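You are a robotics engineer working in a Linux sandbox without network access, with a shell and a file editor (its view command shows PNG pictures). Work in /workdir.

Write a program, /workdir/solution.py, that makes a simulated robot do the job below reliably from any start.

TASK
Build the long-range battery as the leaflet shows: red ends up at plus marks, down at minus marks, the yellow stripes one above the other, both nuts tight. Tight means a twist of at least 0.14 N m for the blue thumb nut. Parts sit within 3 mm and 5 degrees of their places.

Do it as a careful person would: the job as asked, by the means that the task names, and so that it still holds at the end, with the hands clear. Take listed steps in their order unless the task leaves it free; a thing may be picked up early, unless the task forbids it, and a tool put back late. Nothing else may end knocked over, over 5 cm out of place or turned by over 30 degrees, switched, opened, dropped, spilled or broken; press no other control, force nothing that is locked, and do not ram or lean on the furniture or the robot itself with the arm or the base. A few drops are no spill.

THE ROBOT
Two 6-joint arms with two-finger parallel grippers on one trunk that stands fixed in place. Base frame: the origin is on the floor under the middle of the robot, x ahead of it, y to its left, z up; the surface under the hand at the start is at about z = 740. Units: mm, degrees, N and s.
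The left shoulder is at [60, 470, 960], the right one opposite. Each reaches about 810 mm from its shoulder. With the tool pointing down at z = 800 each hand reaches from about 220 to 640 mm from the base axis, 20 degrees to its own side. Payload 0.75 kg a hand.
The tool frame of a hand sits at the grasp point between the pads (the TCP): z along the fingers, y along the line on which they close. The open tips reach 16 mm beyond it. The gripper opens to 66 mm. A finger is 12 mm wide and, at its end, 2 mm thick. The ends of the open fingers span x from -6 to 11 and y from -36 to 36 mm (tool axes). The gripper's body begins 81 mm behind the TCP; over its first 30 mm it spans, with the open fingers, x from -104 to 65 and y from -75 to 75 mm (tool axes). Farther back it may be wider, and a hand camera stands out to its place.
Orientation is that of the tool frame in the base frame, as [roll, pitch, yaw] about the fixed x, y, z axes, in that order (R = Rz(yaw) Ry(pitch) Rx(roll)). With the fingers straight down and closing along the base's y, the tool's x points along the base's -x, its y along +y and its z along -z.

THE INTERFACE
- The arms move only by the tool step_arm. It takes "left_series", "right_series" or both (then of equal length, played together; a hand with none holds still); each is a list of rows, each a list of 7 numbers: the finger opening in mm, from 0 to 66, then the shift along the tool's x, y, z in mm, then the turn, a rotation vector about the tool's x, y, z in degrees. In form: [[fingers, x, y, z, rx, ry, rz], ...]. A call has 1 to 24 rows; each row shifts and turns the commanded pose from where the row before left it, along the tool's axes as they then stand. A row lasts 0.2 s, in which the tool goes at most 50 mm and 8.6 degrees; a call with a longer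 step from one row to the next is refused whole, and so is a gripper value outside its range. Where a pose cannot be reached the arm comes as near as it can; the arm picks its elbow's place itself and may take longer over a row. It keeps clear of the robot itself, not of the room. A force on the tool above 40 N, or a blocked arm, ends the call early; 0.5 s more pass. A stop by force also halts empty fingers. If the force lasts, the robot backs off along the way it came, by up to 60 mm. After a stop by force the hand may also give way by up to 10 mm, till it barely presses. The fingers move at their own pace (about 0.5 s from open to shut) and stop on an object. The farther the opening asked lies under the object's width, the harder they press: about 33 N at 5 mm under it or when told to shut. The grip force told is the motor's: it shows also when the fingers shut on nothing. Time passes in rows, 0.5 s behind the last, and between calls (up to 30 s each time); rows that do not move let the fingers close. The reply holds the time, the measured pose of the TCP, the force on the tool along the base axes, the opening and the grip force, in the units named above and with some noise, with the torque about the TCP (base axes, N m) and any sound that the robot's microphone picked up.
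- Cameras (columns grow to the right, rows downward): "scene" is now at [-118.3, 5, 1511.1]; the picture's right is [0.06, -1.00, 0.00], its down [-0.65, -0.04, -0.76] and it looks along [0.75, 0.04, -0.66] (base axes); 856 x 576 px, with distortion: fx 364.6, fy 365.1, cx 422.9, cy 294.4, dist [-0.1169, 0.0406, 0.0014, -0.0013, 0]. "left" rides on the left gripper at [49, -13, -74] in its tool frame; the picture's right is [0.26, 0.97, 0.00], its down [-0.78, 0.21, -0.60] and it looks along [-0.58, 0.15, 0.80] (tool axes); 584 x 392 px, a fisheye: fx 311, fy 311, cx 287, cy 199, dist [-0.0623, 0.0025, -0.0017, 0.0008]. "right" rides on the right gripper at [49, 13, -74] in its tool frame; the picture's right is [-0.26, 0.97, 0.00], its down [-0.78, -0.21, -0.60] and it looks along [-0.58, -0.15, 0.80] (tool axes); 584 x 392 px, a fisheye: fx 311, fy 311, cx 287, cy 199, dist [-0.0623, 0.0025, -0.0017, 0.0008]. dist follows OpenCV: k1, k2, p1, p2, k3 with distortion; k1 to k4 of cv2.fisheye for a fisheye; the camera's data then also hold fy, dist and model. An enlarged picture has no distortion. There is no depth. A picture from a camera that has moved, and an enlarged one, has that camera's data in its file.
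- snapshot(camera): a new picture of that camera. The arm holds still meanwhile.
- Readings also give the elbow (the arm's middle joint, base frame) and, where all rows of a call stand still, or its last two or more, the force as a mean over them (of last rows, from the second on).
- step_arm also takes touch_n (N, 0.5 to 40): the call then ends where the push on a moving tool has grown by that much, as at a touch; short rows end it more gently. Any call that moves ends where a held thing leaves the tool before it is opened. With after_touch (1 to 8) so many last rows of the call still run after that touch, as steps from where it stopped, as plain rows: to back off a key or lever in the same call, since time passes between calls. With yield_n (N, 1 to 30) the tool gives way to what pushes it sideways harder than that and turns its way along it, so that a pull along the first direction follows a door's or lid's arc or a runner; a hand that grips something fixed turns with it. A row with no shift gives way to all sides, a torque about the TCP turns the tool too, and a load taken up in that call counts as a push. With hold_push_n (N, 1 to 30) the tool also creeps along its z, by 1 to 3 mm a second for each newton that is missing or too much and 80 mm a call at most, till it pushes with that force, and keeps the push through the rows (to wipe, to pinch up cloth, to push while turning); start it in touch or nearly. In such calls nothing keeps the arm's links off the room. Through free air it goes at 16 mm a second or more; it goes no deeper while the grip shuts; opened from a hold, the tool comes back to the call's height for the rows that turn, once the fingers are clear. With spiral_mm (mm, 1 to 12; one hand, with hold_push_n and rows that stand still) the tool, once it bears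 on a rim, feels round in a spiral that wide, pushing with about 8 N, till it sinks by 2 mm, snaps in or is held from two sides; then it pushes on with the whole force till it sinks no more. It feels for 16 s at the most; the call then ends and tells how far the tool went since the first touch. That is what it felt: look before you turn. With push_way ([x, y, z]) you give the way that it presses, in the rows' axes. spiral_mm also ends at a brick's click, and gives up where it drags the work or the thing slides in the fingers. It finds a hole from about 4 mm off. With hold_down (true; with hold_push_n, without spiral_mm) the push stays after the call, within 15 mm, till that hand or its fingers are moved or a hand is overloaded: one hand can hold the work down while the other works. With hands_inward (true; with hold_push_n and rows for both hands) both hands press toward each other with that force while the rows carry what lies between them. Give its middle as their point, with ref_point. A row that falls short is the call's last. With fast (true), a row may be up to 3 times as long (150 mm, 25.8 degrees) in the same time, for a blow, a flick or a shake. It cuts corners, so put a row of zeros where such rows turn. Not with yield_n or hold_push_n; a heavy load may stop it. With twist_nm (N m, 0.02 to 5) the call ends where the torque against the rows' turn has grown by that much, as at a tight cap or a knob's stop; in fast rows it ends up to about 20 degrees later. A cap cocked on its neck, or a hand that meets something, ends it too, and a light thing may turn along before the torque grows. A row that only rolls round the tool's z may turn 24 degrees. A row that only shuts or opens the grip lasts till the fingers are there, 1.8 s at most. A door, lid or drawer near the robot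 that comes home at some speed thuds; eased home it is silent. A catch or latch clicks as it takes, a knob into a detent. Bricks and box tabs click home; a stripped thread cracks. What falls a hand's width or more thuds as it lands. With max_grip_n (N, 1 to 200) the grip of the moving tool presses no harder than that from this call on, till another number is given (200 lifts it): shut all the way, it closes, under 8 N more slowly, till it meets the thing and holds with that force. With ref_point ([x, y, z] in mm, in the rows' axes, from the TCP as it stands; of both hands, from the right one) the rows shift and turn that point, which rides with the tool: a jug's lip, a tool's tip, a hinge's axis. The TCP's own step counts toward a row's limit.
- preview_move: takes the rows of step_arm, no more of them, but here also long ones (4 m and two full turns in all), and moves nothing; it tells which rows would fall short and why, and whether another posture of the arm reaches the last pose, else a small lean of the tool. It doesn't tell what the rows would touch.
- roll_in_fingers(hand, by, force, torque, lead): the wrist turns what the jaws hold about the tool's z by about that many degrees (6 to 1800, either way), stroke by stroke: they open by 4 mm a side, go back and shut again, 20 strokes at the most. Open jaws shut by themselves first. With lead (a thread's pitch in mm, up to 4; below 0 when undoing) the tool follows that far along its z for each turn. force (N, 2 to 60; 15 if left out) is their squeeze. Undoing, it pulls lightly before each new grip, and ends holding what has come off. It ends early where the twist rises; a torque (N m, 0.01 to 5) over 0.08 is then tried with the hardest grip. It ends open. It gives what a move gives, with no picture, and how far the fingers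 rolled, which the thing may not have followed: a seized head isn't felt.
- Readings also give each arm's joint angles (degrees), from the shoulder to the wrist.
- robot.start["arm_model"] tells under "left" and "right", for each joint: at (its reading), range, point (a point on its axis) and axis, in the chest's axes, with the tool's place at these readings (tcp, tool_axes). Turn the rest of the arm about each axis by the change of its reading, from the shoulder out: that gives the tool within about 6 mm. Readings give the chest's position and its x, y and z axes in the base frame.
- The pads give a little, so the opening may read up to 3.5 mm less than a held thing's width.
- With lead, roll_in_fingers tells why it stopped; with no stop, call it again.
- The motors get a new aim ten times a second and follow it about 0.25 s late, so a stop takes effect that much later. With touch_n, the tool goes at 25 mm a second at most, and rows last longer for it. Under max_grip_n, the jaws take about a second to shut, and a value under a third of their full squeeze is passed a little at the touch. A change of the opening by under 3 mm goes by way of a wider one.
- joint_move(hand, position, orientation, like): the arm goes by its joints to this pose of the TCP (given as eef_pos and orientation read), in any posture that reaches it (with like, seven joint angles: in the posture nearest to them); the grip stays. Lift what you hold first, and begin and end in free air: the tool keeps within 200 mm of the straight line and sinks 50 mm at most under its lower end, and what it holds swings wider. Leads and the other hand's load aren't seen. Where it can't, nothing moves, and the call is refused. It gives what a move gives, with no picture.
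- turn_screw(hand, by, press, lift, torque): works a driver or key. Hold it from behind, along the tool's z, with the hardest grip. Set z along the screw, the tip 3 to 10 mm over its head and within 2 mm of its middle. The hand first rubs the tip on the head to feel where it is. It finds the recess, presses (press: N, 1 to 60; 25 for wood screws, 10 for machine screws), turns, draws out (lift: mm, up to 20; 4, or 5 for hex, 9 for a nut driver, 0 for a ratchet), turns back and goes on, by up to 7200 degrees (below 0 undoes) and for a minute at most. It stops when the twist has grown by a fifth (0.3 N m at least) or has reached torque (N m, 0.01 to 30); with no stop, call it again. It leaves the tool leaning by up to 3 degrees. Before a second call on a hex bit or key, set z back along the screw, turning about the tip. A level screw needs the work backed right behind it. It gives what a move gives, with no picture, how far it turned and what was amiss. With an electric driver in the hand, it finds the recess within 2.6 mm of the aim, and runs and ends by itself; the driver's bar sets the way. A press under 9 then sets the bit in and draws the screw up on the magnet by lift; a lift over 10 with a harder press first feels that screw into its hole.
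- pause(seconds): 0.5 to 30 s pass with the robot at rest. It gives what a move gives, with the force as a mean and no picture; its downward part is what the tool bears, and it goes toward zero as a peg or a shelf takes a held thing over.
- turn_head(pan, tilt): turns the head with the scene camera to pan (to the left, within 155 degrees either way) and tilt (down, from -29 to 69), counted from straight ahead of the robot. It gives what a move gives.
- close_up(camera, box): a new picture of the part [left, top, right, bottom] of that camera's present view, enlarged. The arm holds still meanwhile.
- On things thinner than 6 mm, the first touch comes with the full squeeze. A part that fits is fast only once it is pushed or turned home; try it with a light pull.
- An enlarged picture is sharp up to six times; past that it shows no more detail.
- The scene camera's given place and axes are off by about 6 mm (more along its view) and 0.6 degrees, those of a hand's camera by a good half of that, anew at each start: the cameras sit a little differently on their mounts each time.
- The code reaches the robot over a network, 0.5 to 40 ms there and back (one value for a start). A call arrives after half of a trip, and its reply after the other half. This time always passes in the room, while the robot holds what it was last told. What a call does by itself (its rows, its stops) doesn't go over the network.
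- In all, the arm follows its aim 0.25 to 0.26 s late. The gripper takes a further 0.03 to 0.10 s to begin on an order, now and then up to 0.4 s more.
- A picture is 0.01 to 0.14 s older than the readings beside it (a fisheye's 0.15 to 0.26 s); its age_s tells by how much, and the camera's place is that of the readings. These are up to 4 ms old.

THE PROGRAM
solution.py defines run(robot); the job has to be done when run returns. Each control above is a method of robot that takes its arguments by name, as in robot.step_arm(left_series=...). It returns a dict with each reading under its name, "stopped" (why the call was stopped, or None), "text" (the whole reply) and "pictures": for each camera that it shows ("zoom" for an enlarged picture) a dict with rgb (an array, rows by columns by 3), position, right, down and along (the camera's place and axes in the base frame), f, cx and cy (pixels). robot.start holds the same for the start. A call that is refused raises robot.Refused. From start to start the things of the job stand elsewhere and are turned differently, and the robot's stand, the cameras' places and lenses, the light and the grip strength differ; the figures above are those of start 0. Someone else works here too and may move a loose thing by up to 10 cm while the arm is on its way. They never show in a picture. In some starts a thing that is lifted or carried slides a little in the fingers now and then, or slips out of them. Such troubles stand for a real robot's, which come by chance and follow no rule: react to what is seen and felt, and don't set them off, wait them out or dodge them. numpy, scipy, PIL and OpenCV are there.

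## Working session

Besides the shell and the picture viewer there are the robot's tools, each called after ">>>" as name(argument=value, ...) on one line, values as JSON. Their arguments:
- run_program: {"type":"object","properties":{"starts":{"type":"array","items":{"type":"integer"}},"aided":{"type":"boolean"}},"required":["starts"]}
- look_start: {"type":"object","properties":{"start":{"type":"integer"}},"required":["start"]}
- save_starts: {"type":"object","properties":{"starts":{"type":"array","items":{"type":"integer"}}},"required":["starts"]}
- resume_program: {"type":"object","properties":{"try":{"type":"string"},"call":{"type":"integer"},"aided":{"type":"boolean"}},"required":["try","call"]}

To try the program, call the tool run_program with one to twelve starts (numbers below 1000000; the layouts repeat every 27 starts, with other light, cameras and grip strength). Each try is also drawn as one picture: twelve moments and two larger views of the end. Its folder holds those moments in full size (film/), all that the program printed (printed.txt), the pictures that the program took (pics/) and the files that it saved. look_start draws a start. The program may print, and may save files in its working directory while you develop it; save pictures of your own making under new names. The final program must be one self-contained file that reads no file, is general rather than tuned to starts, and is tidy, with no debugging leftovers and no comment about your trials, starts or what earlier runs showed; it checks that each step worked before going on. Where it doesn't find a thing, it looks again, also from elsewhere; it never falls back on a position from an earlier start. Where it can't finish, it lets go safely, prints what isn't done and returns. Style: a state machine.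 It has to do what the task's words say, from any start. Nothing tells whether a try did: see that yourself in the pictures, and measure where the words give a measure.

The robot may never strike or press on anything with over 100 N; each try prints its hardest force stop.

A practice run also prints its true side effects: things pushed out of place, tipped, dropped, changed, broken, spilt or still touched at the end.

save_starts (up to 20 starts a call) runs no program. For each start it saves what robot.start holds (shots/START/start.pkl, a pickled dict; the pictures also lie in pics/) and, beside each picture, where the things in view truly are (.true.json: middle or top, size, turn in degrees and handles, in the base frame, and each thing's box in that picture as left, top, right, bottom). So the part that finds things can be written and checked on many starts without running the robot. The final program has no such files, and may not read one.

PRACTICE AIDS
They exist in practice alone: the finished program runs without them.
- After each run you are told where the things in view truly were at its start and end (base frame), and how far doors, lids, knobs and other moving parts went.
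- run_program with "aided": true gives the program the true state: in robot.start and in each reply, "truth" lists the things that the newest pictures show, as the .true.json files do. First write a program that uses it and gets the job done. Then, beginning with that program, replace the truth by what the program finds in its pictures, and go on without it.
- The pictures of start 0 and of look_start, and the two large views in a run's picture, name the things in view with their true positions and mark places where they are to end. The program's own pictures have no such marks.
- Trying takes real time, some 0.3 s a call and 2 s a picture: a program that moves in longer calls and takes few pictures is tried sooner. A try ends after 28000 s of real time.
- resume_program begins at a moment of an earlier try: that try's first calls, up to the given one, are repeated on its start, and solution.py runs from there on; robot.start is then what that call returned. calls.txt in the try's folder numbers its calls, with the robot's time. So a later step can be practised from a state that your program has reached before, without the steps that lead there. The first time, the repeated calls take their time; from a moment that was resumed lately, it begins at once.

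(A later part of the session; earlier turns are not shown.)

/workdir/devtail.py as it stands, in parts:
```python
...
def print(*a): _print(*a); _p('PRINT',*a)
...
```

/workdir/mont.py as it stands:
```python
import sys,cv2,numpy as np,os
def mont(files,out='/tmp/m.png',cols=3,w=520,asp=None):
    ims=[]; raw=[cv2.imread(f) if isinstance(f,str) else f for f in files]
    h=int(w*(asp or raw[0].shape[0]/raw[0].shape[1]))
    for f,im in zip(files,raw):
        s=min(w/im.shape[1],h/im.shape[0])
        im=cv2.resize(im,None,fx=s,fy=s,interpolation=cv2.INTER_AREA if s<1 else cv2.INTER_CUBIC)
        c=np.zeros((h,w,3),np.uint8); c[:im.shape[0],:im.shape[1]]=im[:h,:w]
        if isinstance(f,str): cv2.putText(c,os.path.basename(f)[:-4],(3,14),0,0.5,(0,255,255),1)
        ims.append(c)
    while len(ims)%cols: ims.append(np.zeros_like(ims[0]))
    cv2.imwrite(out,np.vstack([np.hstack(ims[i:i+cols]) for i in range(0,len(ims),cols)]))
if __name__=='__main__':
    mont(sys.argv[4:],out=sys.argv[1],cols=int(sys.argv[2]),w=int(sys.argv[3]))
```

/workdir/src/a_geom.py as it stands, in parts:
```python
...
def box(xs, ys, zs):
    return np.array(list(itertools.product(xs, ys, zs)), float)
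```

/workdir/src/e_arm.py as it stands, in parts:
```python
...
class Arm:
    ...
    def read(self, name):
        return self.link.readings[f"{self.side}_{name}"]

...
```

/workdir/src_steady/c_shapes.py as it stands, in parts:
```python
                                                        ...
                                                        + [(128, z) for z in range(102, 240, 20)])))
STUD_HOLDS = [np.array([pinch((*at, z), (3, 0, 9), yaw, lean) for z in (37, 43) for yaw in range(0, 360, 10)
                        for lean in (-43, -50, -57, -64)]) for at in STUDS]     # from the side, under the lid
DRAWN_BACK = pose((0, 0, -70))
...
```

View /workdir/runs/047_start21/film.png

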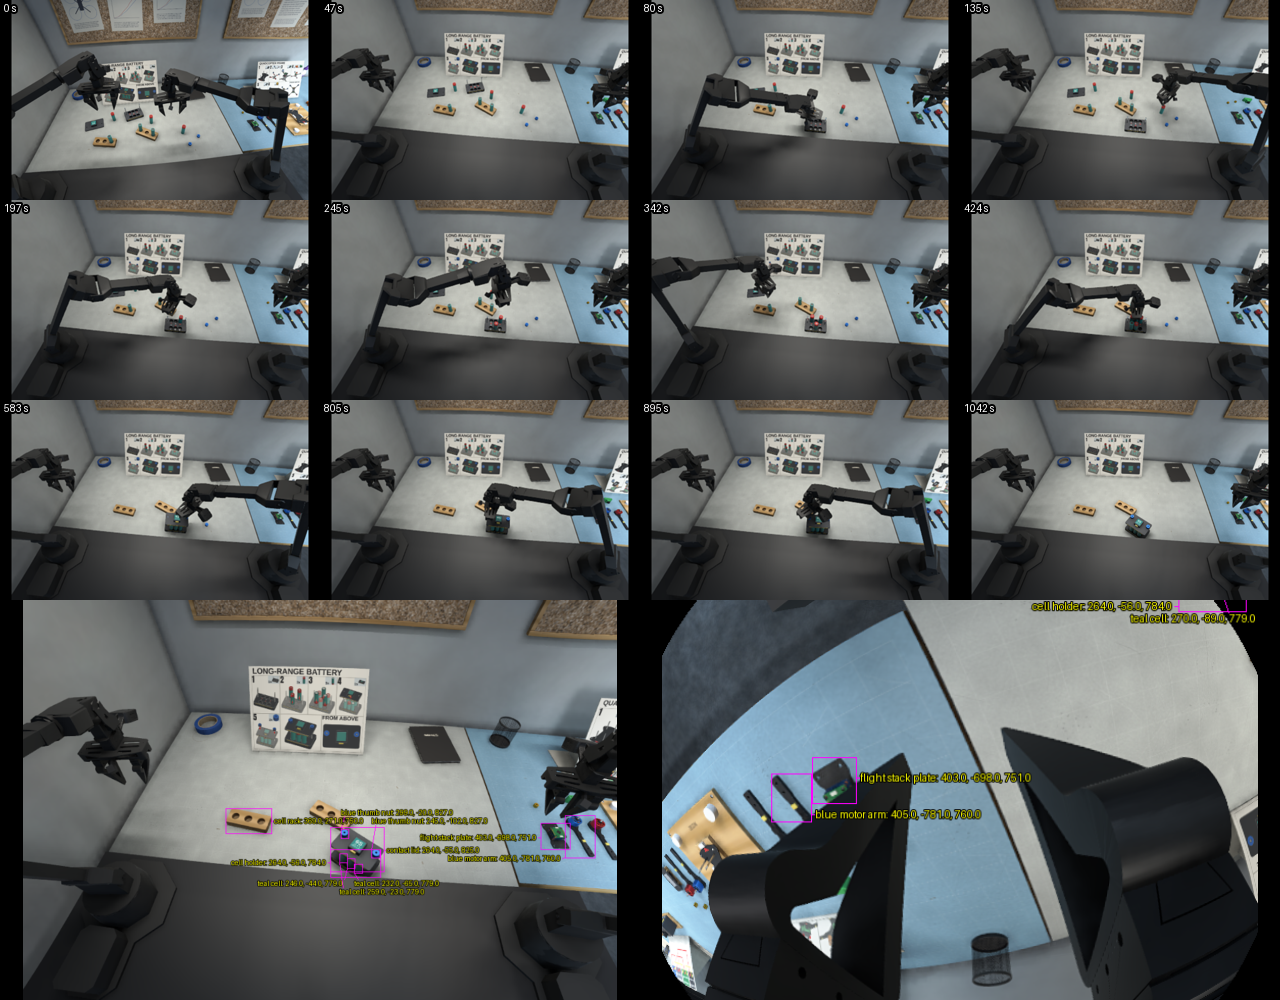

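```bash
cd /workdir; cat devtail.py; echo -------; cat x8.py; echo -------; cat build.py; echo ------; cat lib.py t19.py; cat t33.py
```

```text
# ---- development harness
import pickle, os, time, glob
np.set_printoptions(precision=1, suppress=True, linewidth=220)
RESUME = None
class _Log:
    def __init__(s, robot): s.r=robot; s.n=0; s.Refused=robot.Refused; s.start=robot.start; s.f=open('log.pkl','wb')
    def __getattr__(s, name):
        f=getattr(s.r,name)
        def g(**kw):
            r=f(**kw); s.n+=1
            pickle.dump((s.n,name,kw,{k:v for k,v in r.items() if k!='pictures'}),s.f); s.f.flush()
            if r.get('stopped') or r.get('sound'): _p('!!',name,(r.get('stopped') or '')[:90],r.get('sound') or '')
            return r
        return g
_out=open('dev.txt','w'); _J=[None]
def _p(*a):
    j=_J[0]; _print(f"#{j.link.robot.n} t{j.link.readings.get('t',0):.0f}",*a,file=_out,flush=True)
_print=print
def print(*a): _print(*a); _p('PRINT',*a)
def _overlay(m):
    im=np.ascontiguousarray((255*(m.view.rgb[...,::-1].clip(0,255)/255.)**0.7).astype(np.uint8))
    if len(m.good):
        for p,g in zip(m.edges.pixels,m.good): cv2.circle(im,(int(p[0]+.5),int(p[1]+.5)),1,(0,255,0) if g else (0,0,255),-1)
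    return im
_locate=Arm.locate
def _loc(self,view,shape,guesses,spread,search=0.0,blockers=()):
    import sys
    m=_locate(self,view,shape,guesses,spread,search,blockers); who=sys._getframe(1).f_code.co_name; d=inv(guesses[0])@m.found
    _p(' see',who,f'q{m.quality():.2f} n{len(m.good)} s{search:.0f}',m.found[:3,3],'d',(m.found-guesses[0])[:3,3],turn_of(d[:3,:3]))
    cv2.imwrite(f'o{self.link.robot.n:03d}_{who}.jpg',_overlay(m)); return m
Arm.locate=_loc
def _wrap(cls,name,show):
    f=getattr(cls,name)
    def g(self,*a,**k):
        n=_J[0].link.robot.n; r=f(self,*a,**k); show(self,r,a,k,_J[0].link.robot.n-n); return r
    g.__name__=name; setattr(cls,name,g)
_wrap(Arm,'aim',lambda s,r,a,k,n:_p(f'  aim {r:.1f} calls {n} elbow {s.joints[2]:.0f}',s.bias.round(2).tolist()))
_wrap(Arm,'dip',lambda s,r,a,k,n:_p(f'  dip {r:.1f}'))
_wrap(Arm,'calibrate',lambda s,r,a,k,n:_p('  cal',s.error))
_wrap(Arm,'find_camera',lambda s,r,a,k,n:_p('  mount',n,s.mount[:3,3]))
_wrap(Arm,'grip',lambda s,r,a,k,n:a[0]==0 and _p('  grip',r,'at',s.tool[:3,3]))
_wrap(Arm,'spin',lambda s,r,a,k,n:k and _p('  spin',r,f'{s.joints[5]:.0f}','Mz',s.read('moment')[2],'g',s.read('grip_width'),'trim',_J[0].trim[:3].round(2).tolist(),'yaw',round(yaw_of(_J[0].frame),1)))
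_wrap(Arm,'twist',lambda s,r,a,k,n:_p('  twist',r,'g',s.read('grip_width')))
def _miss(j):
    pad,tool=j.over_nut(); return j.arm.tool[:3,:3].T@(apply(tool,pad)-apply(j.arm.tool,pad))
_wrap(Job,'follow_holder',lambda s,r,a,k,n:_p('   miss' if s.arm.opening else '   held',_miss(s),'st',s.stroke,'trim',s.trim[:3].round(2).tolist(),'holder',s.frame[:2,3],round(yaw_of(s.frame),1)))
_wrap(Job,'sight_holder',lambda s,r,a,k,n:a[0]==6 and _p('   parts',[round(float(r.quality(f'part {i}')),2) for i in range(len(s.built))],'yaw',round(yaw_of(s.frame),1)))
def _dump(job,name):
    link=job.link; job.link=None
    for a in job.arms: a.link=None
    class P(pickle.Pickler):
        def persistent_id(s,o):
            if isinstance(o,Kind): return ('k',o.name)
            if isinstance(o,type) and o.__name__ in globals() and o.__module__==Job.__module__: return ('c',o.__name__)
            if o is job: return ('j','')
            if getattr(o,'__self__',None) is job: return ('m',o.__name__)
    try: P(open(f's{link.robot.n:04d}_{name}.pkl','wb')).dump(dict(job.__dict__))
    except Exception as e: _print('dump',e)
    job.link=link
    for a in job.arms: a.link=link
def _load(job,f):
    class U(pickle.Unpickler):
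        def persistent_load(s,i):
            return {'k':lambda:[k for k in globals().values() if isinstance(k,Kind) and k.name==i[1]][0],'c':lambda:globals()[i[1]],'j':lambda:job,'m':lambda:getattr(job,i[1])}[i[0]]()
    job.stroke=-160.; job.slipped=0.; job.__dict__.update(U(open(f,'rb')).load())
def _state(name):
    f=getattr(Job,name)
    def g(self):
        _p('STATE',name,self.arm.side); _dump(self,name); r=f(self)
        if name in('survey','search'): _p('  holder',self.holder[:2,3],round(yaw_of(self.holder)),[(t.kind.name[:5],*t.pose[:2,3].round().astype(int).tolist()) for t in self.loose])
        if name=='choose' and r.__name__ in('fetch','carry','calibrate'):
            m=self.move; _p('  move',m.kind.name,m.arm.side,f'c{m.cost:.0f}',m.source[:3,3],m.arm.solve(m.source@m.grasp).round(),'->',m.target[:3,3],m.arm.solve(m.target@m.grasp).round(),None if m.place is None else m.place[:2,3])
        return r
    g.__name__=name; setattr(Job,name,g)
for _n in 'prepare survey choose calibrate fetch carry set_down insert start_nut reach_nut run_down tighten inspect recover give_up search review'.split():
    if hasattr(Job,_n): _state(_n)
def run(robot):
    global RESUME
    robot=_Log(robot)
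    if RESUME:
        RESUME=RESUME[min(RESUME,key=lambda t:abs(t-robot.start['t']))]
        job=Job.__new__(Job); _J[0]=job; _load(job,RESUME); job.link=Link(robot)
        for a in job.arms: a.link=job.link
        job.link.call('pause',seconds=.5); job.prepare=getattr(job,os.path.basename(RESUME)[6:-4])
    else: job=Job(robot); _J[0]=job
    job.run()
-------
def _truth(job,tag):
    a=job.arm; mz=a.read('moment')[2]; F=a.read('wrist_force')
    r=job.link.call('close_up',camera=job.arm.side,box=[230,200,390,240])
    th=r['truth']; th=th['things'] if isinstance(th,dict) and 'things' in th else th
    if isinstance(th,dict): th=[t for v in th.values() for t in (v['things'] if isinstance(v,dict) else v)]
    h=[t for t in th if t['name']=='cell holder'][0]; l=[t for t in th if t['name']=='contact lid'][0]
    ns=sorted([t for t in th if t['name']=='blue thumb nut'],key=lambda t:(inv(level(*h['centre'][:2],0,h['yaw']))@np.r_[t['centre'],1])[0])
    if not hasattr(job,'h0'): job.h0=h; _p(ns)
    _p(tag,f"j6 {a.joints[5]:.0f} err {a.command[5]-a.joints[5]:.2f} Mz",mz,'g',a.read('grip_width'),a.read('finger_force'),f"H",h['centre'][:2],h['yaw'],'lid t',l['tilt'],'rel',[round(wrap(n['yaw']-h['yaw']),1) for n in ns],[n['centre'][2] for n in ns])
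    return h['yaw']
_regrip0=Job.regrip
def _regrip(s):
    if s.arm.opening==0: _truth(s,'END')
    _regrip0(s)
Job.regrip=_regrip
_leave0=Job.leave_nut
def _leave(s):
    _truth(s,'LEAVE'); return _leave0(s)
Job.leave_nut=_leave
Job.survey=lambda s:None
-------
import glob,sys,os
s=''.join(open(f).read() for f in sorted(glob.glob('/workdir/src/[a-y]_*.py')))
if len(sys.argv)>1:
    t=open('/workdir/devtail.py').read()
    if len(sys.argv)>2 and sys.argv[2]!='-':
        from t19 import log
        d={}
        for p in sys.argv[2].split(','):
            n=int(os.path.basename(p)[1:5]); L=log(p.split('/')[1])
            d[[r['t'] for k,nm,kw,r in L if k<=n and 't' in r][-1]]='/workdir/'+p
        t=t.replace('RESUME = None','RESUME = %r'%d)
    s+=t
    if len(sys.argv)>3: s+=open(sys.argv[3]).read()
open('/workdir/solution.py','w').write(s); compile(s,'solution.py','exec'); print(len(s.splitlines()),'lines')
------
import glob,json,pickle,sys,os
for f in sorted(glob.glob('/workdir/src/[a-y]_*.py')): exec(compile(open(f).read(),f,'exec'))
from mont import mont
np.set_printoptions(precision=2,suppress=True,linewidth=200)
def data(f):
    d=json.load(open(f+'.json')); d['rgb']=cv2.imread(f+'.png')[...,::-1].copy(); return d
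def view(f): return View(data(f))
def overlay(ms,k=1):
    ms=ms if isinstance(ms,list) else [ms]
    im=np.ascontiguousarray((255*(ms[0].view.rgb[...,::-1].clip(0,255)/255.)**0.7).astype(np.uint8))
    for m in ms:
      if len(m.good):
        for p,g in zip(m.edges.pixels,m.good): cv2.circle(im,(int(p[0]+.5),int(p[1]+.5)),1,(0,255,0) if g else (0,0,255),-1)
    return im
def calibrate(views,Ts,make,p,free,spans=(4,3,3,3,3),spread=(3,3,3,10,10,10),groups=None,loose=1.0):
    """joint fit of shape parameters and poses; groups: views sharing a pose"""
    p=dict(p); groups=groups or list(range(len(views))); Ts=list(Ts); nf=len(free)
    for span in spans:
        N=nf+6*len(Ts); H=np.zeros((N,N)); b=np.zeros(N); allr=[]
        H[:nf,:nf]+=np.eye(nf)*0.3
        for g in range(len(Ts)): H[nf+6*g:nf+6*g+6,nf+6*g:nf+6*g+6]+=np.diag(1/np.array(spread,float)**2)
        for vi,(v,g) in enumerate(zip(views,groups)):
            T=Ts[g]; sh=make(p,vi); e=Edges(v,sh,T,spacing=3); o,ex,st=e.profiles(v,span)
            pick=(st/(1+(o/(2*e.slack[:,None]*loose))**2)).argmax(1); ar=np.arange(len(e)); sure=st[ar,pick]; t=np.where(sure>0,ex[ar,pick],0)
            c=e.slack*loose*max(1,span/3); w=sure/(1+(t/c)**2)**2/c**2; allr+=list(np.abs(t[sure>.15]))
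            J=np.zeros((len(e),N)); J[:,nf+6*g:nf+6*g+6]=e.jacobian
            from scipy.spatial import cKDTree
            for k,name in enumerate(free):
                sh2=make(dict(p,**{name:p[name]+0.02}),vi)
                for pi,(A,B) in enumerate(zip(sh,sh2)):
                    sel=e.part==pi
                    if not sel.any() or np.allclose(A.points,B.points): continue
                    n=len(A.points); ii,jj=np.triu_indices(n,1); P=e.points[sel]
                    a=A.points[ii]; d=A.points[jj]-a; L2=(d*d).sum(1)+1e-12
                    if n>40:
                        uv=v.pixels(apply(T,A.points)); od=cv2.convexHull(uv.astype(np.float32),returnPoints=False).ravel(); ii,jj=od,np.roll(od,-1); a=A.points[ii]; d=A.points[jj]-a; L2=(d*d).sum(1)+1e-12
                    s=(((P[:,None]-a)*d).sum(2)/L2).clip(0,1); dist=norm(a+d*s[...,None]-P[:,None],axis=2)+1e-7*np.sqrt(L2); m=dist.argmin(1); s=s[np.arange(len(P)),m][:,None]
                    P2=B.points[ii[m]]*(1-s)+B.points[jj[m]]*s; P1=A.points[ii[m]]*(1-s)+A.points[jj[m]]*s
                    J[sel,k]=((v.pixels(apply(T,P2))-v.pixels(apply(T,P1)))*e.normals[sel]).sum(1)/0.02
            H+=J.T@(J*w[:,None]); b+=J.T@(w*t)
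        x=np.linalg.solve(H,b)
        for k,name in enumerate(free): p[name]+=x[k]
        Ts=[T@pose(x[nf+6*g+3:nf+6*g+6],turn(x[nf+6*g:nf+6*g+3])) for g,T in enumerate(Ts)]
    print({k:round(float(v),2) for k,v in p.items()},'median res',round(float(np.median(allr)),3))
    return p,Ts
def state(f):
    class Job: pass
    job=Job()
    class U(pickle.Unpickler):
        def persistent_load(s,i):
            return {'k':lambda:[k for k in globals().values() if isinstance(k,Kind) and k.name==i[1]][0],'c':lambda:globals()[i[1]],'j':lambda:job,'m':lambda:i[1]}[i[0]]()
    d=U(open(f,'rb')).load(); job=globals()['Job'].__new__(globals()['Job']); job.__dict__.update(d); return job
def pics(run,camera=None):
    return [f[:-5] for f in sorted(glob.glob(f'/workdir/runs/{run}/pics/*_zoom.json'),key=lambda f:int(os.path.basename(f).split('_')[0]))]
import pickle,sys,numpy as np
def log(run):
    f=open(f'runs/{run}/log.pkl','rb'); out=[]
    while 1:
        try: out.append(pickle.load(f))
        except EOFError: return out
if __name__=='__main__':
  for run,side,a in (('030_start3','right',668),('030_start0','left',626),('030_start5','right',601)):
    L=log(run)
    print(run,'idle',[r[side+'_moment'][2] for n,nm,kw,r in L if a<n<=a+8])
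    for n,nm,kw,r in L:
        if a+20<n<a+62 and nm=='step_arm' and r[side+'_grip_width']<20: print(n,r[side+'_finger_force'],r[side+'_wrist_force'],r[side+'_moment'],r[side+'_grip_width'],r[side+'_joint angles'][-1],r[side+'_eef_pos'])
from lib import *
import time
for d in sorted(glob.glob('runs/04[0456]_*'))+sorted(glob.glob('runs/03[07]_*')):
    fs=sorted(glob.glob(d+'/s*_tighten.pkl'))
    if not fs: continue
    j=state(fs[0])
    for nut in [t for t in j.built if t.kind is NUT]:
        t=time.time(); m=j.planner().steadying(j.things(),j.holder,nut.pose); tool=j.holder@m.grasp
        other=[a for a in j.arms if a is not m.arm][0]; n=j.holder@nut.pose
        room=clearance(tool[None],fingers(26)+HAND_BODY,np.vstack([t.cloud() for t in j.things()]))[0]
        room2=clearance(tool[None],fingers(26)+HAND_BODY,Thing(TURNING_HAND,n).cloud())[0]
        low=apply(tool,np.vstack([p.points for p in HAND_BODY]))[:,2].min()-TABLE
        print(d[5:],j.holder[:2,3].round(),round(yaw_of(j.holder)),nut.pose[0,3],m.arm.side,round(m.cost),m.arm.solve(tool).round(),'lean',round(180-tilt_of(tool)),'room %.0f %.0f %.0f'%(room,room2,low),'elbow',other.solve(pinch(n[:3,3],(0,0,12),0,0))[2].round(),[a.calibrated_at is not None for a in j.arms])
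```

```bash
cd /workdir; python3 mont.py /tmp/m.png 4 480 $(for s in 17 18 19 20 21 22 23 24 25 26; do ls runs/047_start$s/pics/*.png | tail -1; done); ls runs | tail -40
```

```text
036_start2
036_start3
036_start4
037_start1
037_start2
037_start3
037_start4
038_start2
039_start2
040_start10
040_start7
040_start8
040_start9
041_start4
042_start4
043_start4
044_start0
044_start11
044_start12
044_start13
044_start14
044_start15
044_start16
044_start2
044_start5
044_start6
044_start7
044_start8
045_start8
046_start7
047_start17
047_start18
047_start19
047_start20
047_start21
047_start22
047_start23
047_start24
047_start25
047_start26
```

View /tmp/m.png

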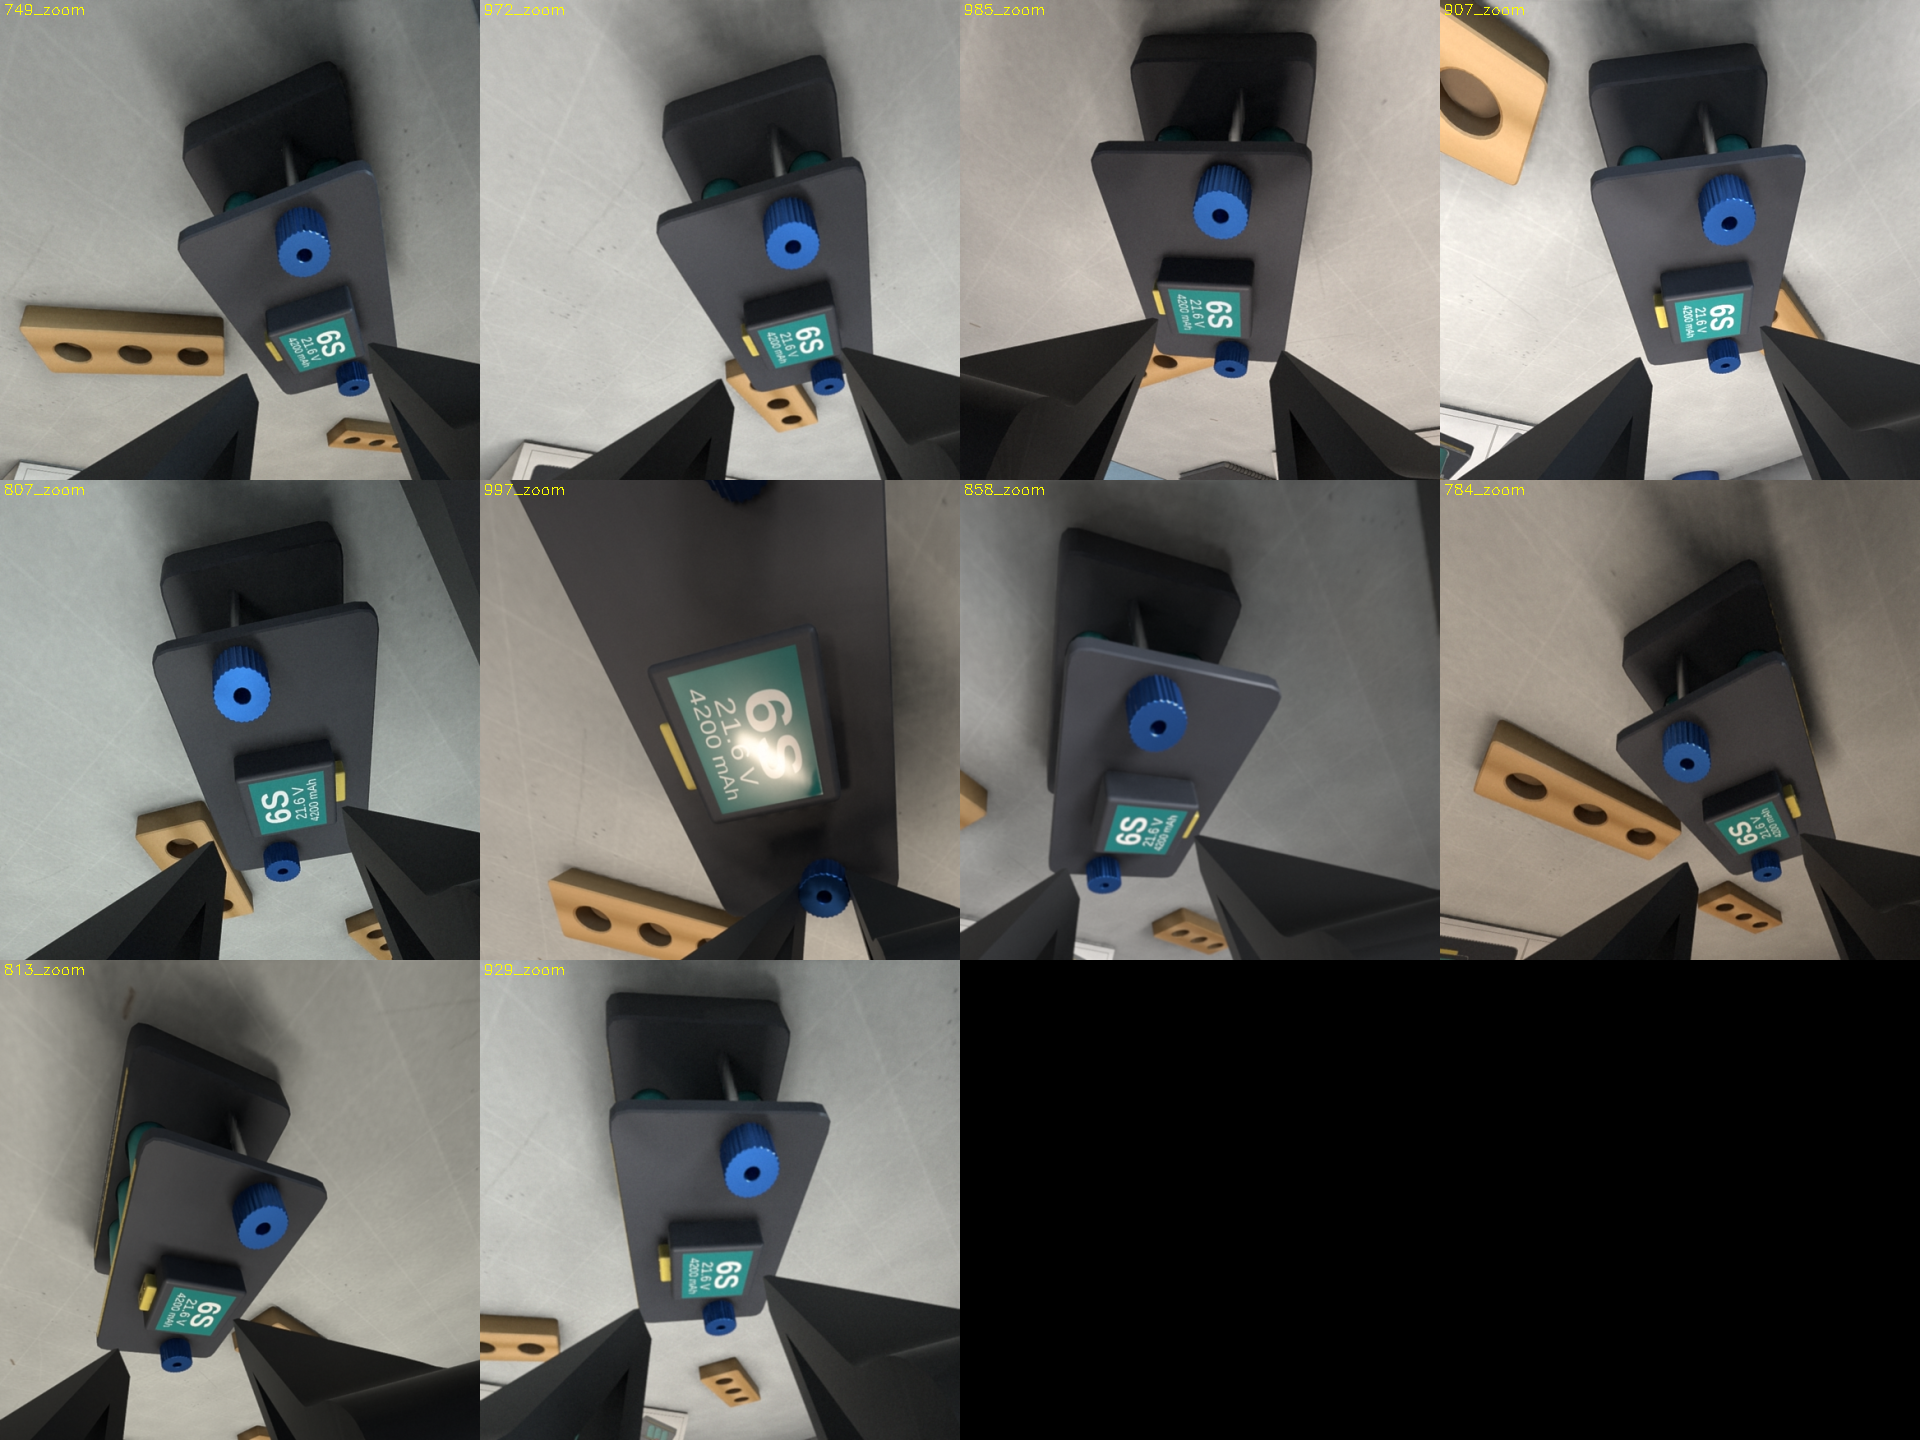

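```bash
cd /workdir; for r in 041_start4 042_start4 043_start4; do echo == $r; grep -a "END\|LEAVE\|PRINT" runs/$r/dev.txt | cut -c1-200 | head -24; done
```

```text
== 041_start4
#33 t989 PRINT _tighten: the fingers do not settle round the nut
#83 t1050 PRINT _tighten: the fingers do not settle round the nut
#128 t1106 PRINT _tighten: the fingers do not settle round the nut
== 042_start4
#223 t1192 PRINT _tighten: the holder is not where it was
#445 t1458 PRINT _tighten: the holder is not where it was
#690 t1720 PRINT _tighten: the holder is not where it was
#920 t1979 PRINT _tighten: the holder is not where it was
#1135 t2210 PRINT _tighten: the holder is not where it was
#1367 t2450 PRINT _tighten: the holder is not where it was
#1597 t2693 PRINT _tighten: the holder is not where it was
#1829 t2940 PRINT _tighten: the holder is not where it was
#1871 t3024 PRINT survey: the holder is not to be seen
#1909 t3098 PRINT survey: the holder is not to be seen
#1948 t3173 PRINT survey: the holder is not to be seen
#1987 t3248 PRINT survey: the holder is not to be seen
#1987 t3248 PRINT not done: tightening the nuts
== 043_start4
#28 t976 END j6 87 err 1.37 Mz 0.1 g 17.5 20.8 H [329.0, 15.0] -123.0 lid t 0 rel [81.0, 82.0] [827.0, 827.0]
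#44 t990 END j6 87 err 1.32 Mz 0.13 g 17.5 20.7 H [331.0, 14.0] -125.0 lid t 0 rel [4.0, 82.0] [827.0, 827.0]
#57 t1002 END j6 89 err 1.08 Mz 0.19 g 17.5 21.2 H [332.0, 15.0] -126.0 lid t 0 rel [-7.0, 81.0] [827.0, 827.0]
#70 t1014 END j6 91 err 1.24 Mz 0.12 g 17.8 20.9 H [334.0, 14.0] -128.0 lid t 0 rel [-9.0, 81.0] [827.0, 827.0]
#83 t1026 END j6 93 err 1.19 Mz 0.14 g 17.8 20.8 H [334.0, 16.0] -133.0 lid t 0 rel [-13.0, 81.0] [827.0, 827.0]
#96 t1038 END j6 97 err 1.46 Mz 0.16 g 17.8 20.9 H [336.0, 17.0] -137.0 lid t 0 rel [-17.0, 81.0] [827.0, 827.0]
#109 t1050 END j6 101 err 1.46 Mz 0.18 g 17.8 21.1 H [337.0, 17.0] -140.0 lid t 0 rel [-19.0, 81.0] [827.0, 827.0]
#118 t1059 PRINT nut tightened with up to 0.18 N m
#119 t1059 LEAVE j6 59 err 1.26 Mz 0.14 g 17.8 21.0 H [338.0, 18.0] -141.0 lid t 0 rel [-20.0, 81.0] [827.0, 827.0]
#151 t1099 END j6 20 err 0.08 Mz 0.14 g 17.8 21.3 H [336.0, 17.0] -142.0 lid t 0 rel [-20.0, -5.0] [827.0, 827.0]
#164 t1111 END j6 20 err 0.22 Mz 0.12 g 17.5 20.8 H [336.0, 17.0] -143.0 lid t 0 rel [-19.0, -26.0] [827.0, 827.0]
#182 t1127 END j6 20 err 0.28 Mz 0.06 g 17.8 20.6 H [335.0, 17.0] -145.0 lid t 0 rel [-20.0, -32.0] [827.0, 827.0]
#195 t1139 END j6 22 err 0.13 Mz 0.12 g 17.8 21.3 H [335.0, 17.0] -145.0 lid t 0 rel [-20.0, -41.0] [827.0, 827.0]
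#208 t1151 END j6 24 err 0.41 Mz 0.14 g 17.8 21.1 H [334.0, 16.0] -146.0 lid t 0 rel [-20.0, -45.0] [827.0, 827.0]
#220 t1163 PRINT nut tightened with up to 0.17 N m
#221 t1163 LEAVE j6 24 err 0.45 Mz 0.1 g 17.8 21.1 H [335.0, 17.0] -147.0 lid t 0 rel [-20.0, -47.0] [827.0, 827.0]
#252 t1199 END j6 114 err 0.25 Mz 0.12 g 17.8 20.8 H [337.0, 19.0] -152.0 lid t 0 rel [-20.0, -47.0] [827.0, 827.0]
#265 t1210 END j6 117 err 0.56 Mz 0.12 g 17.8 21.3 H [338.0, 18.0] -154.0 lid t 0 rel [-21.0, -47.0] [827.0, 827.0]
#282 t1227 PRINT nut tightened with up to 0.17 N m
#283 t1227 LEAVE j6 119 err 0.70 Mz 0.19 g 17.8 20.7 H [341.0, 19.0] -159.0 lid t 0 rel [-21.0, -47.0] [827.0, 827.0]
```

```bash
cd /workdir; cp src_steady/*.py src/; python3 - <<'E'
import re
p='src/c_shapes.py'; s=open(p).read()
s=s.replace("for z in (37, 43) for yaw in range(0, 360, 10)\n                        for lean in (-43, -50, -57, -64)])","for z in (36, 42, 48) for yaw in range(0, 360, 10)\n                        for lean in (-50, -57, -64, 44, 48, 52, 56)])")
open(p,'w').write(s)
E
sed -i 's/round(180-tilt_of(tool))/round(180-tilt_of(tool))*int(np.sign(tool[2,0])),"z",round(apply(tool,(3,0,9))[2]-740)/' t33.py; time python3 t33.py
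```

```text
040_start10 [331. -38.] -1 -49.0 left 1085 [-41.  74.  47. -58.  69. -69.] lean 56 z 42 room -3 11 4 elbow 70.0 [True, True]
040_start10 [331. -38.] -1 49.0 left 32 [ -86.   73.   55.   71.   78. -126.] lean -64 z 36 room 7 11 12 elbow 51.0 [True, True]
040_start8 [292. -26.] 87 -49.0 left 46 [-47.  49. 100. -96.  41. -41.] lean 52 z 36 room 4 32 7 elbow 82.0 [True, True]
040_start8 [292. -26.] 87 49.0 right 57 [  39.   51.  108.   98.   58. -156.] lean -64 z 36 room 3 10 12 elbow 67.0 [True, True]
040_start9 [287.   2.] 92 -49.0 left 57 [-41.  54. 100. -96.  59. 151.] lean -64 z 36 room 3 10 12 elbow 74.0 [True, True]
040_start9 [287.   2.] 92 49.0 right 53 [ 49.  42. 107.  98.  30.  52.] lean 44 z 36 room 2 19 26 elbow 73.0 [True, True]
044_start0 [306. 148.] 69 49.0 right 1065 [ 82.  63.  68. -77.  42. -67.] lean 52 z 36 room 0 22 7 elbow 104.0 [True, True]
044_start0 [306. 148.] 69 -49.0 left 2048 [-24.  40. 114. -70.  47. -34.] lean 44 z 36 room 2 19 26 elbow 0.0 [True, True]
044_start11 [332. -47.] 159 -49.0 left 34 [-80.  58.  80.  76.  44.  59.] lean 52 z 36 room 6 32 7 elbow 64.0 [True, True]
044_start11 [332. -47.] 159 49.0 right 50 [33. 74. 45. 44. 93. 50.] lean 52 z 36 room 3 32 7 elbow 42.0 [True, True]
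044_start12 [269.  -0.] 93 -49.0 left 1076 [-46.  47. 106. -92.  42. -36.] lean 52 z 36 room -1 29 7 elbow 75.0 [True, True]
044_start12 [269.  -0.] 93 49.0 right 1079 [ 47.  44. 104.  93.  34.  47.] lean 44 z 36 room -2 18 26 elbow 79.0 [True, True]
044_start13 [333. -46.] 178 49.0 right 1067 [  35.   74.   52.   57.   85. -126.] lean -64 z 36 room 0 2 12 elbow 42.0 [True, True]
044_start13 [333. -46.] 178 -49.0 left 31 [-83.  65.  64.  59.  62.  62.] lean 52 z 36 room 6 32 7 elbow 59.0 [True, True]
044_start14 [331.  11.] 129 -49.0 left 1065 [-80.  51.  94.  77.  48.  46.] lean 52 z 36 room 0 22 7 elbow 60.0 [True, True]
044_start14 [331.  11.] 129 49.0 right 38 [  36.   67.   67.   66.   74. -130.] lean -64 z 42 room 5 7 18 elbow 70.0 [True, True]
044_start15 [308.  58.] -96 49.0 left 52 [-37.  42. 108. -91.  35. -50.] lean 44 z 36 room 2 19 26 elbow 49.0 [True, True]
044_start15 [308.  58.] -96 -49.0 right 54 [50. 49. 93. 95. 25. 67.] lean 44 z 36 room 2 19 26 elbow 82.0 [True, True]
044_start16 [273. -16.] 78 -49.0 left 37 [-41.  54.  98. -98.  56. 149.] lean -64 z 36 room 7 11 12 elbow 82.0 [True, True]
044_start16 [273. -16.] 78 49.0 right 1085 [ 80.  43. 111. -99.  36. -33.] lean 48 z 36 room -1 4 17 elbow 72.0 [True, True]
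044_start2 [280.  37.] -100 49.0 left 39 [-40.  46. 107. -98.  43. -34.] lean 48 z 36 room 5 27 17 elbow 67.0 [True, True]
044_start2 [280.  37.] -100 -49.0 right 1064 [ 50.  49. 101. 100.  37.  40.] lean 52 z 36 room 1 29 7 elbow 80.0 [True, True]
044_start5 [296. -50.] -93 -49.0 right 50 [ 38.  45. 112.  95.  45.  31.] lean 52 z 36 room 3 32 7 elbow 50.0 [True, True]
044_start5 [296. -50.] -93 49.0 left 38 [-53.  51.  92. -91.  31. -52.] lean 48 z 36 room 5 27 17 elbow 84.0 [True, True]
044_start6 [282. -46.] 92 -49.0 left 1063 [-53.  48.  98. -96.  36. -47.] lean 48 z 36 room 1 26 17 elbow 88.0 [True, True]
044_start6 [282. -46.] 92 49.0 right 57 [  34.   51.  108.   94.   61. -156.] lean -64 z 36 room 3 10 12 elbow 61.0 [True, True]
044_start8 [294. -24.] 87 -49.0 left 46 [-47.  49. 100. -97.  41. -40.] lean 52 z 36 room 4 32 7 elbow 81.0 [True, True]
044_start8 [294. -24.] 87 49.0 right 57 [  39.   52.  107.   97.   58. -155.] lean -64 z 36 room 3 10 12 elbow 67.0 [True, True]
045_start8 [294. -23.] 87 -49.0 left 45 [-47.  49. 100. -95.  41. -41.] lean 52 z 36 room 4 32 7 elbow 81.0 [True, True]
045_start8 [294. -23.] 87 49.0 right 57 [  40.   52.  107.   99.   58. -155.] lean -64 z 36 room 3 10 12 elbow 68.0 [True, True]
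046_start7 [323. -55.] 76 49.0 right 1092 [  34.   52.  106.   94.   60. -155.] lean -64 z 36 room -3 6 12 elbow 50.0 [True, True]
046_start7 [323. -55.] 76 -49.0 left 34 [-41.  62.  78. -85.  62. 136.] lean -64 z 36 room 7 11 12 elbow 83.0 [True, True]
030_start0 [306. 138.] -101 -49.0 right 1077 [51. 71. 49. 59. 65. 73.] lean 52 z 48 room -2 5 19 elbow 100.0 [True, True]
030_start0 [306. 138.] -101 49.0 left 2050 [-26.  39. 117. -82.  41. -34.] lean 44 z 36 room 2 19 26 elbow 0.0 [True, True]
030_start3 [296.  23.] -94 49.0 left 53 [-39.  48. 103. -90.  47. -37.] lean 52 z 36 room 3 32 7 elbow 65.0 [True, True]
030_start3 [296.  23.] -94 -49.0 right 1080 [49. 46. 99. 88. 31. 57.] lean 44 z 36 room -2 18 26 elbow 77.0 [True, True]
030_start5 [301. -49.] -104 49.0 left 34 [-48.  56.  84. -80.  44. -52.] lean 52 z 36 room 6 32 7 elbow 85.0 [True, True]
030_start5 [301. -49.] -104 -49.0 right 1064 [ 39.  44. 113.  99.  44.  30.] lean 52 z 36 room 1 29 7 elbow 46.0 [True, True]
037_start1 [341. 141.] -109 -49.0 right 1078 [52. 73. 45. 61. 58. 79.] lean 52 z 48 room -2 5 19 elbow 98.0 [True, True]
037_start1 [341. 141.] -109 49.0 left 2032 [-17.  47. 106. -70.  56. -32.] lean 52 z 36 room 6 32 7 elbow 0.0 [True, True]
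037_start3 [295.  17.] -89 49.0 left 51 [ -41.   46.  107. -100.   43.  -34.] lean 52 z 36 room 3 32 7 elbow 66.0 [True, True]
037_start3 [295.  17.] -89 -49.0 right 53 [ 50.  45. 101.  94.  28.  55.] lean 44 z 36 room 2 19 26 elbow 77.0 [True, True]
037_start4 [337.  22.] -122 49.0 left 39 [-33.  65.  71. -70.  74. 128.] lean -64 z 42 room 5 7 18 elbow 67.0 [True, True]
037_start4 [337.  22.] -122 -49.0 right 1074 [41. 51. 95. 90. 46. 47.] lean 52 z 36 room -1 14 7 elbow 59.0 [True, True]
real	0m4.538s
user	0m3.736s
sys	0m0.904s
```

```bash
cd /workdir; python3 - <<'E'
import cv2
a=cv2.imread('runs/047_start21/film/06_342s.png'); b=cv2.imread('runs/047_start21/film/07_424s.png'); c=cv2.imread('runs/047_start21/film/00_0s.png'); d=cv2.imread('runs/047_start21/film/05_245s.png')
print(a.shape)
import numpy as np
def g(x,box): 
    x=x[box[1]:box[3],box[0]:box[2]]; x=cv2.resize(x,None,fx=3,fy=3,interpolation=cv2.INTER_CUBIC); return (255*(x/255.)**0.55).astype(np.uint8)
cv2.imwrite('/tmp/h.png',np.vstack([np.hstack([g(a,(200,110,440,310)),g(b,(260,190,500,390))]),np.hstack([g(c,(130,130,370,330)),g(d,(380,130,620,330))])]))
E
```

```text
(400, 640, 3)
```

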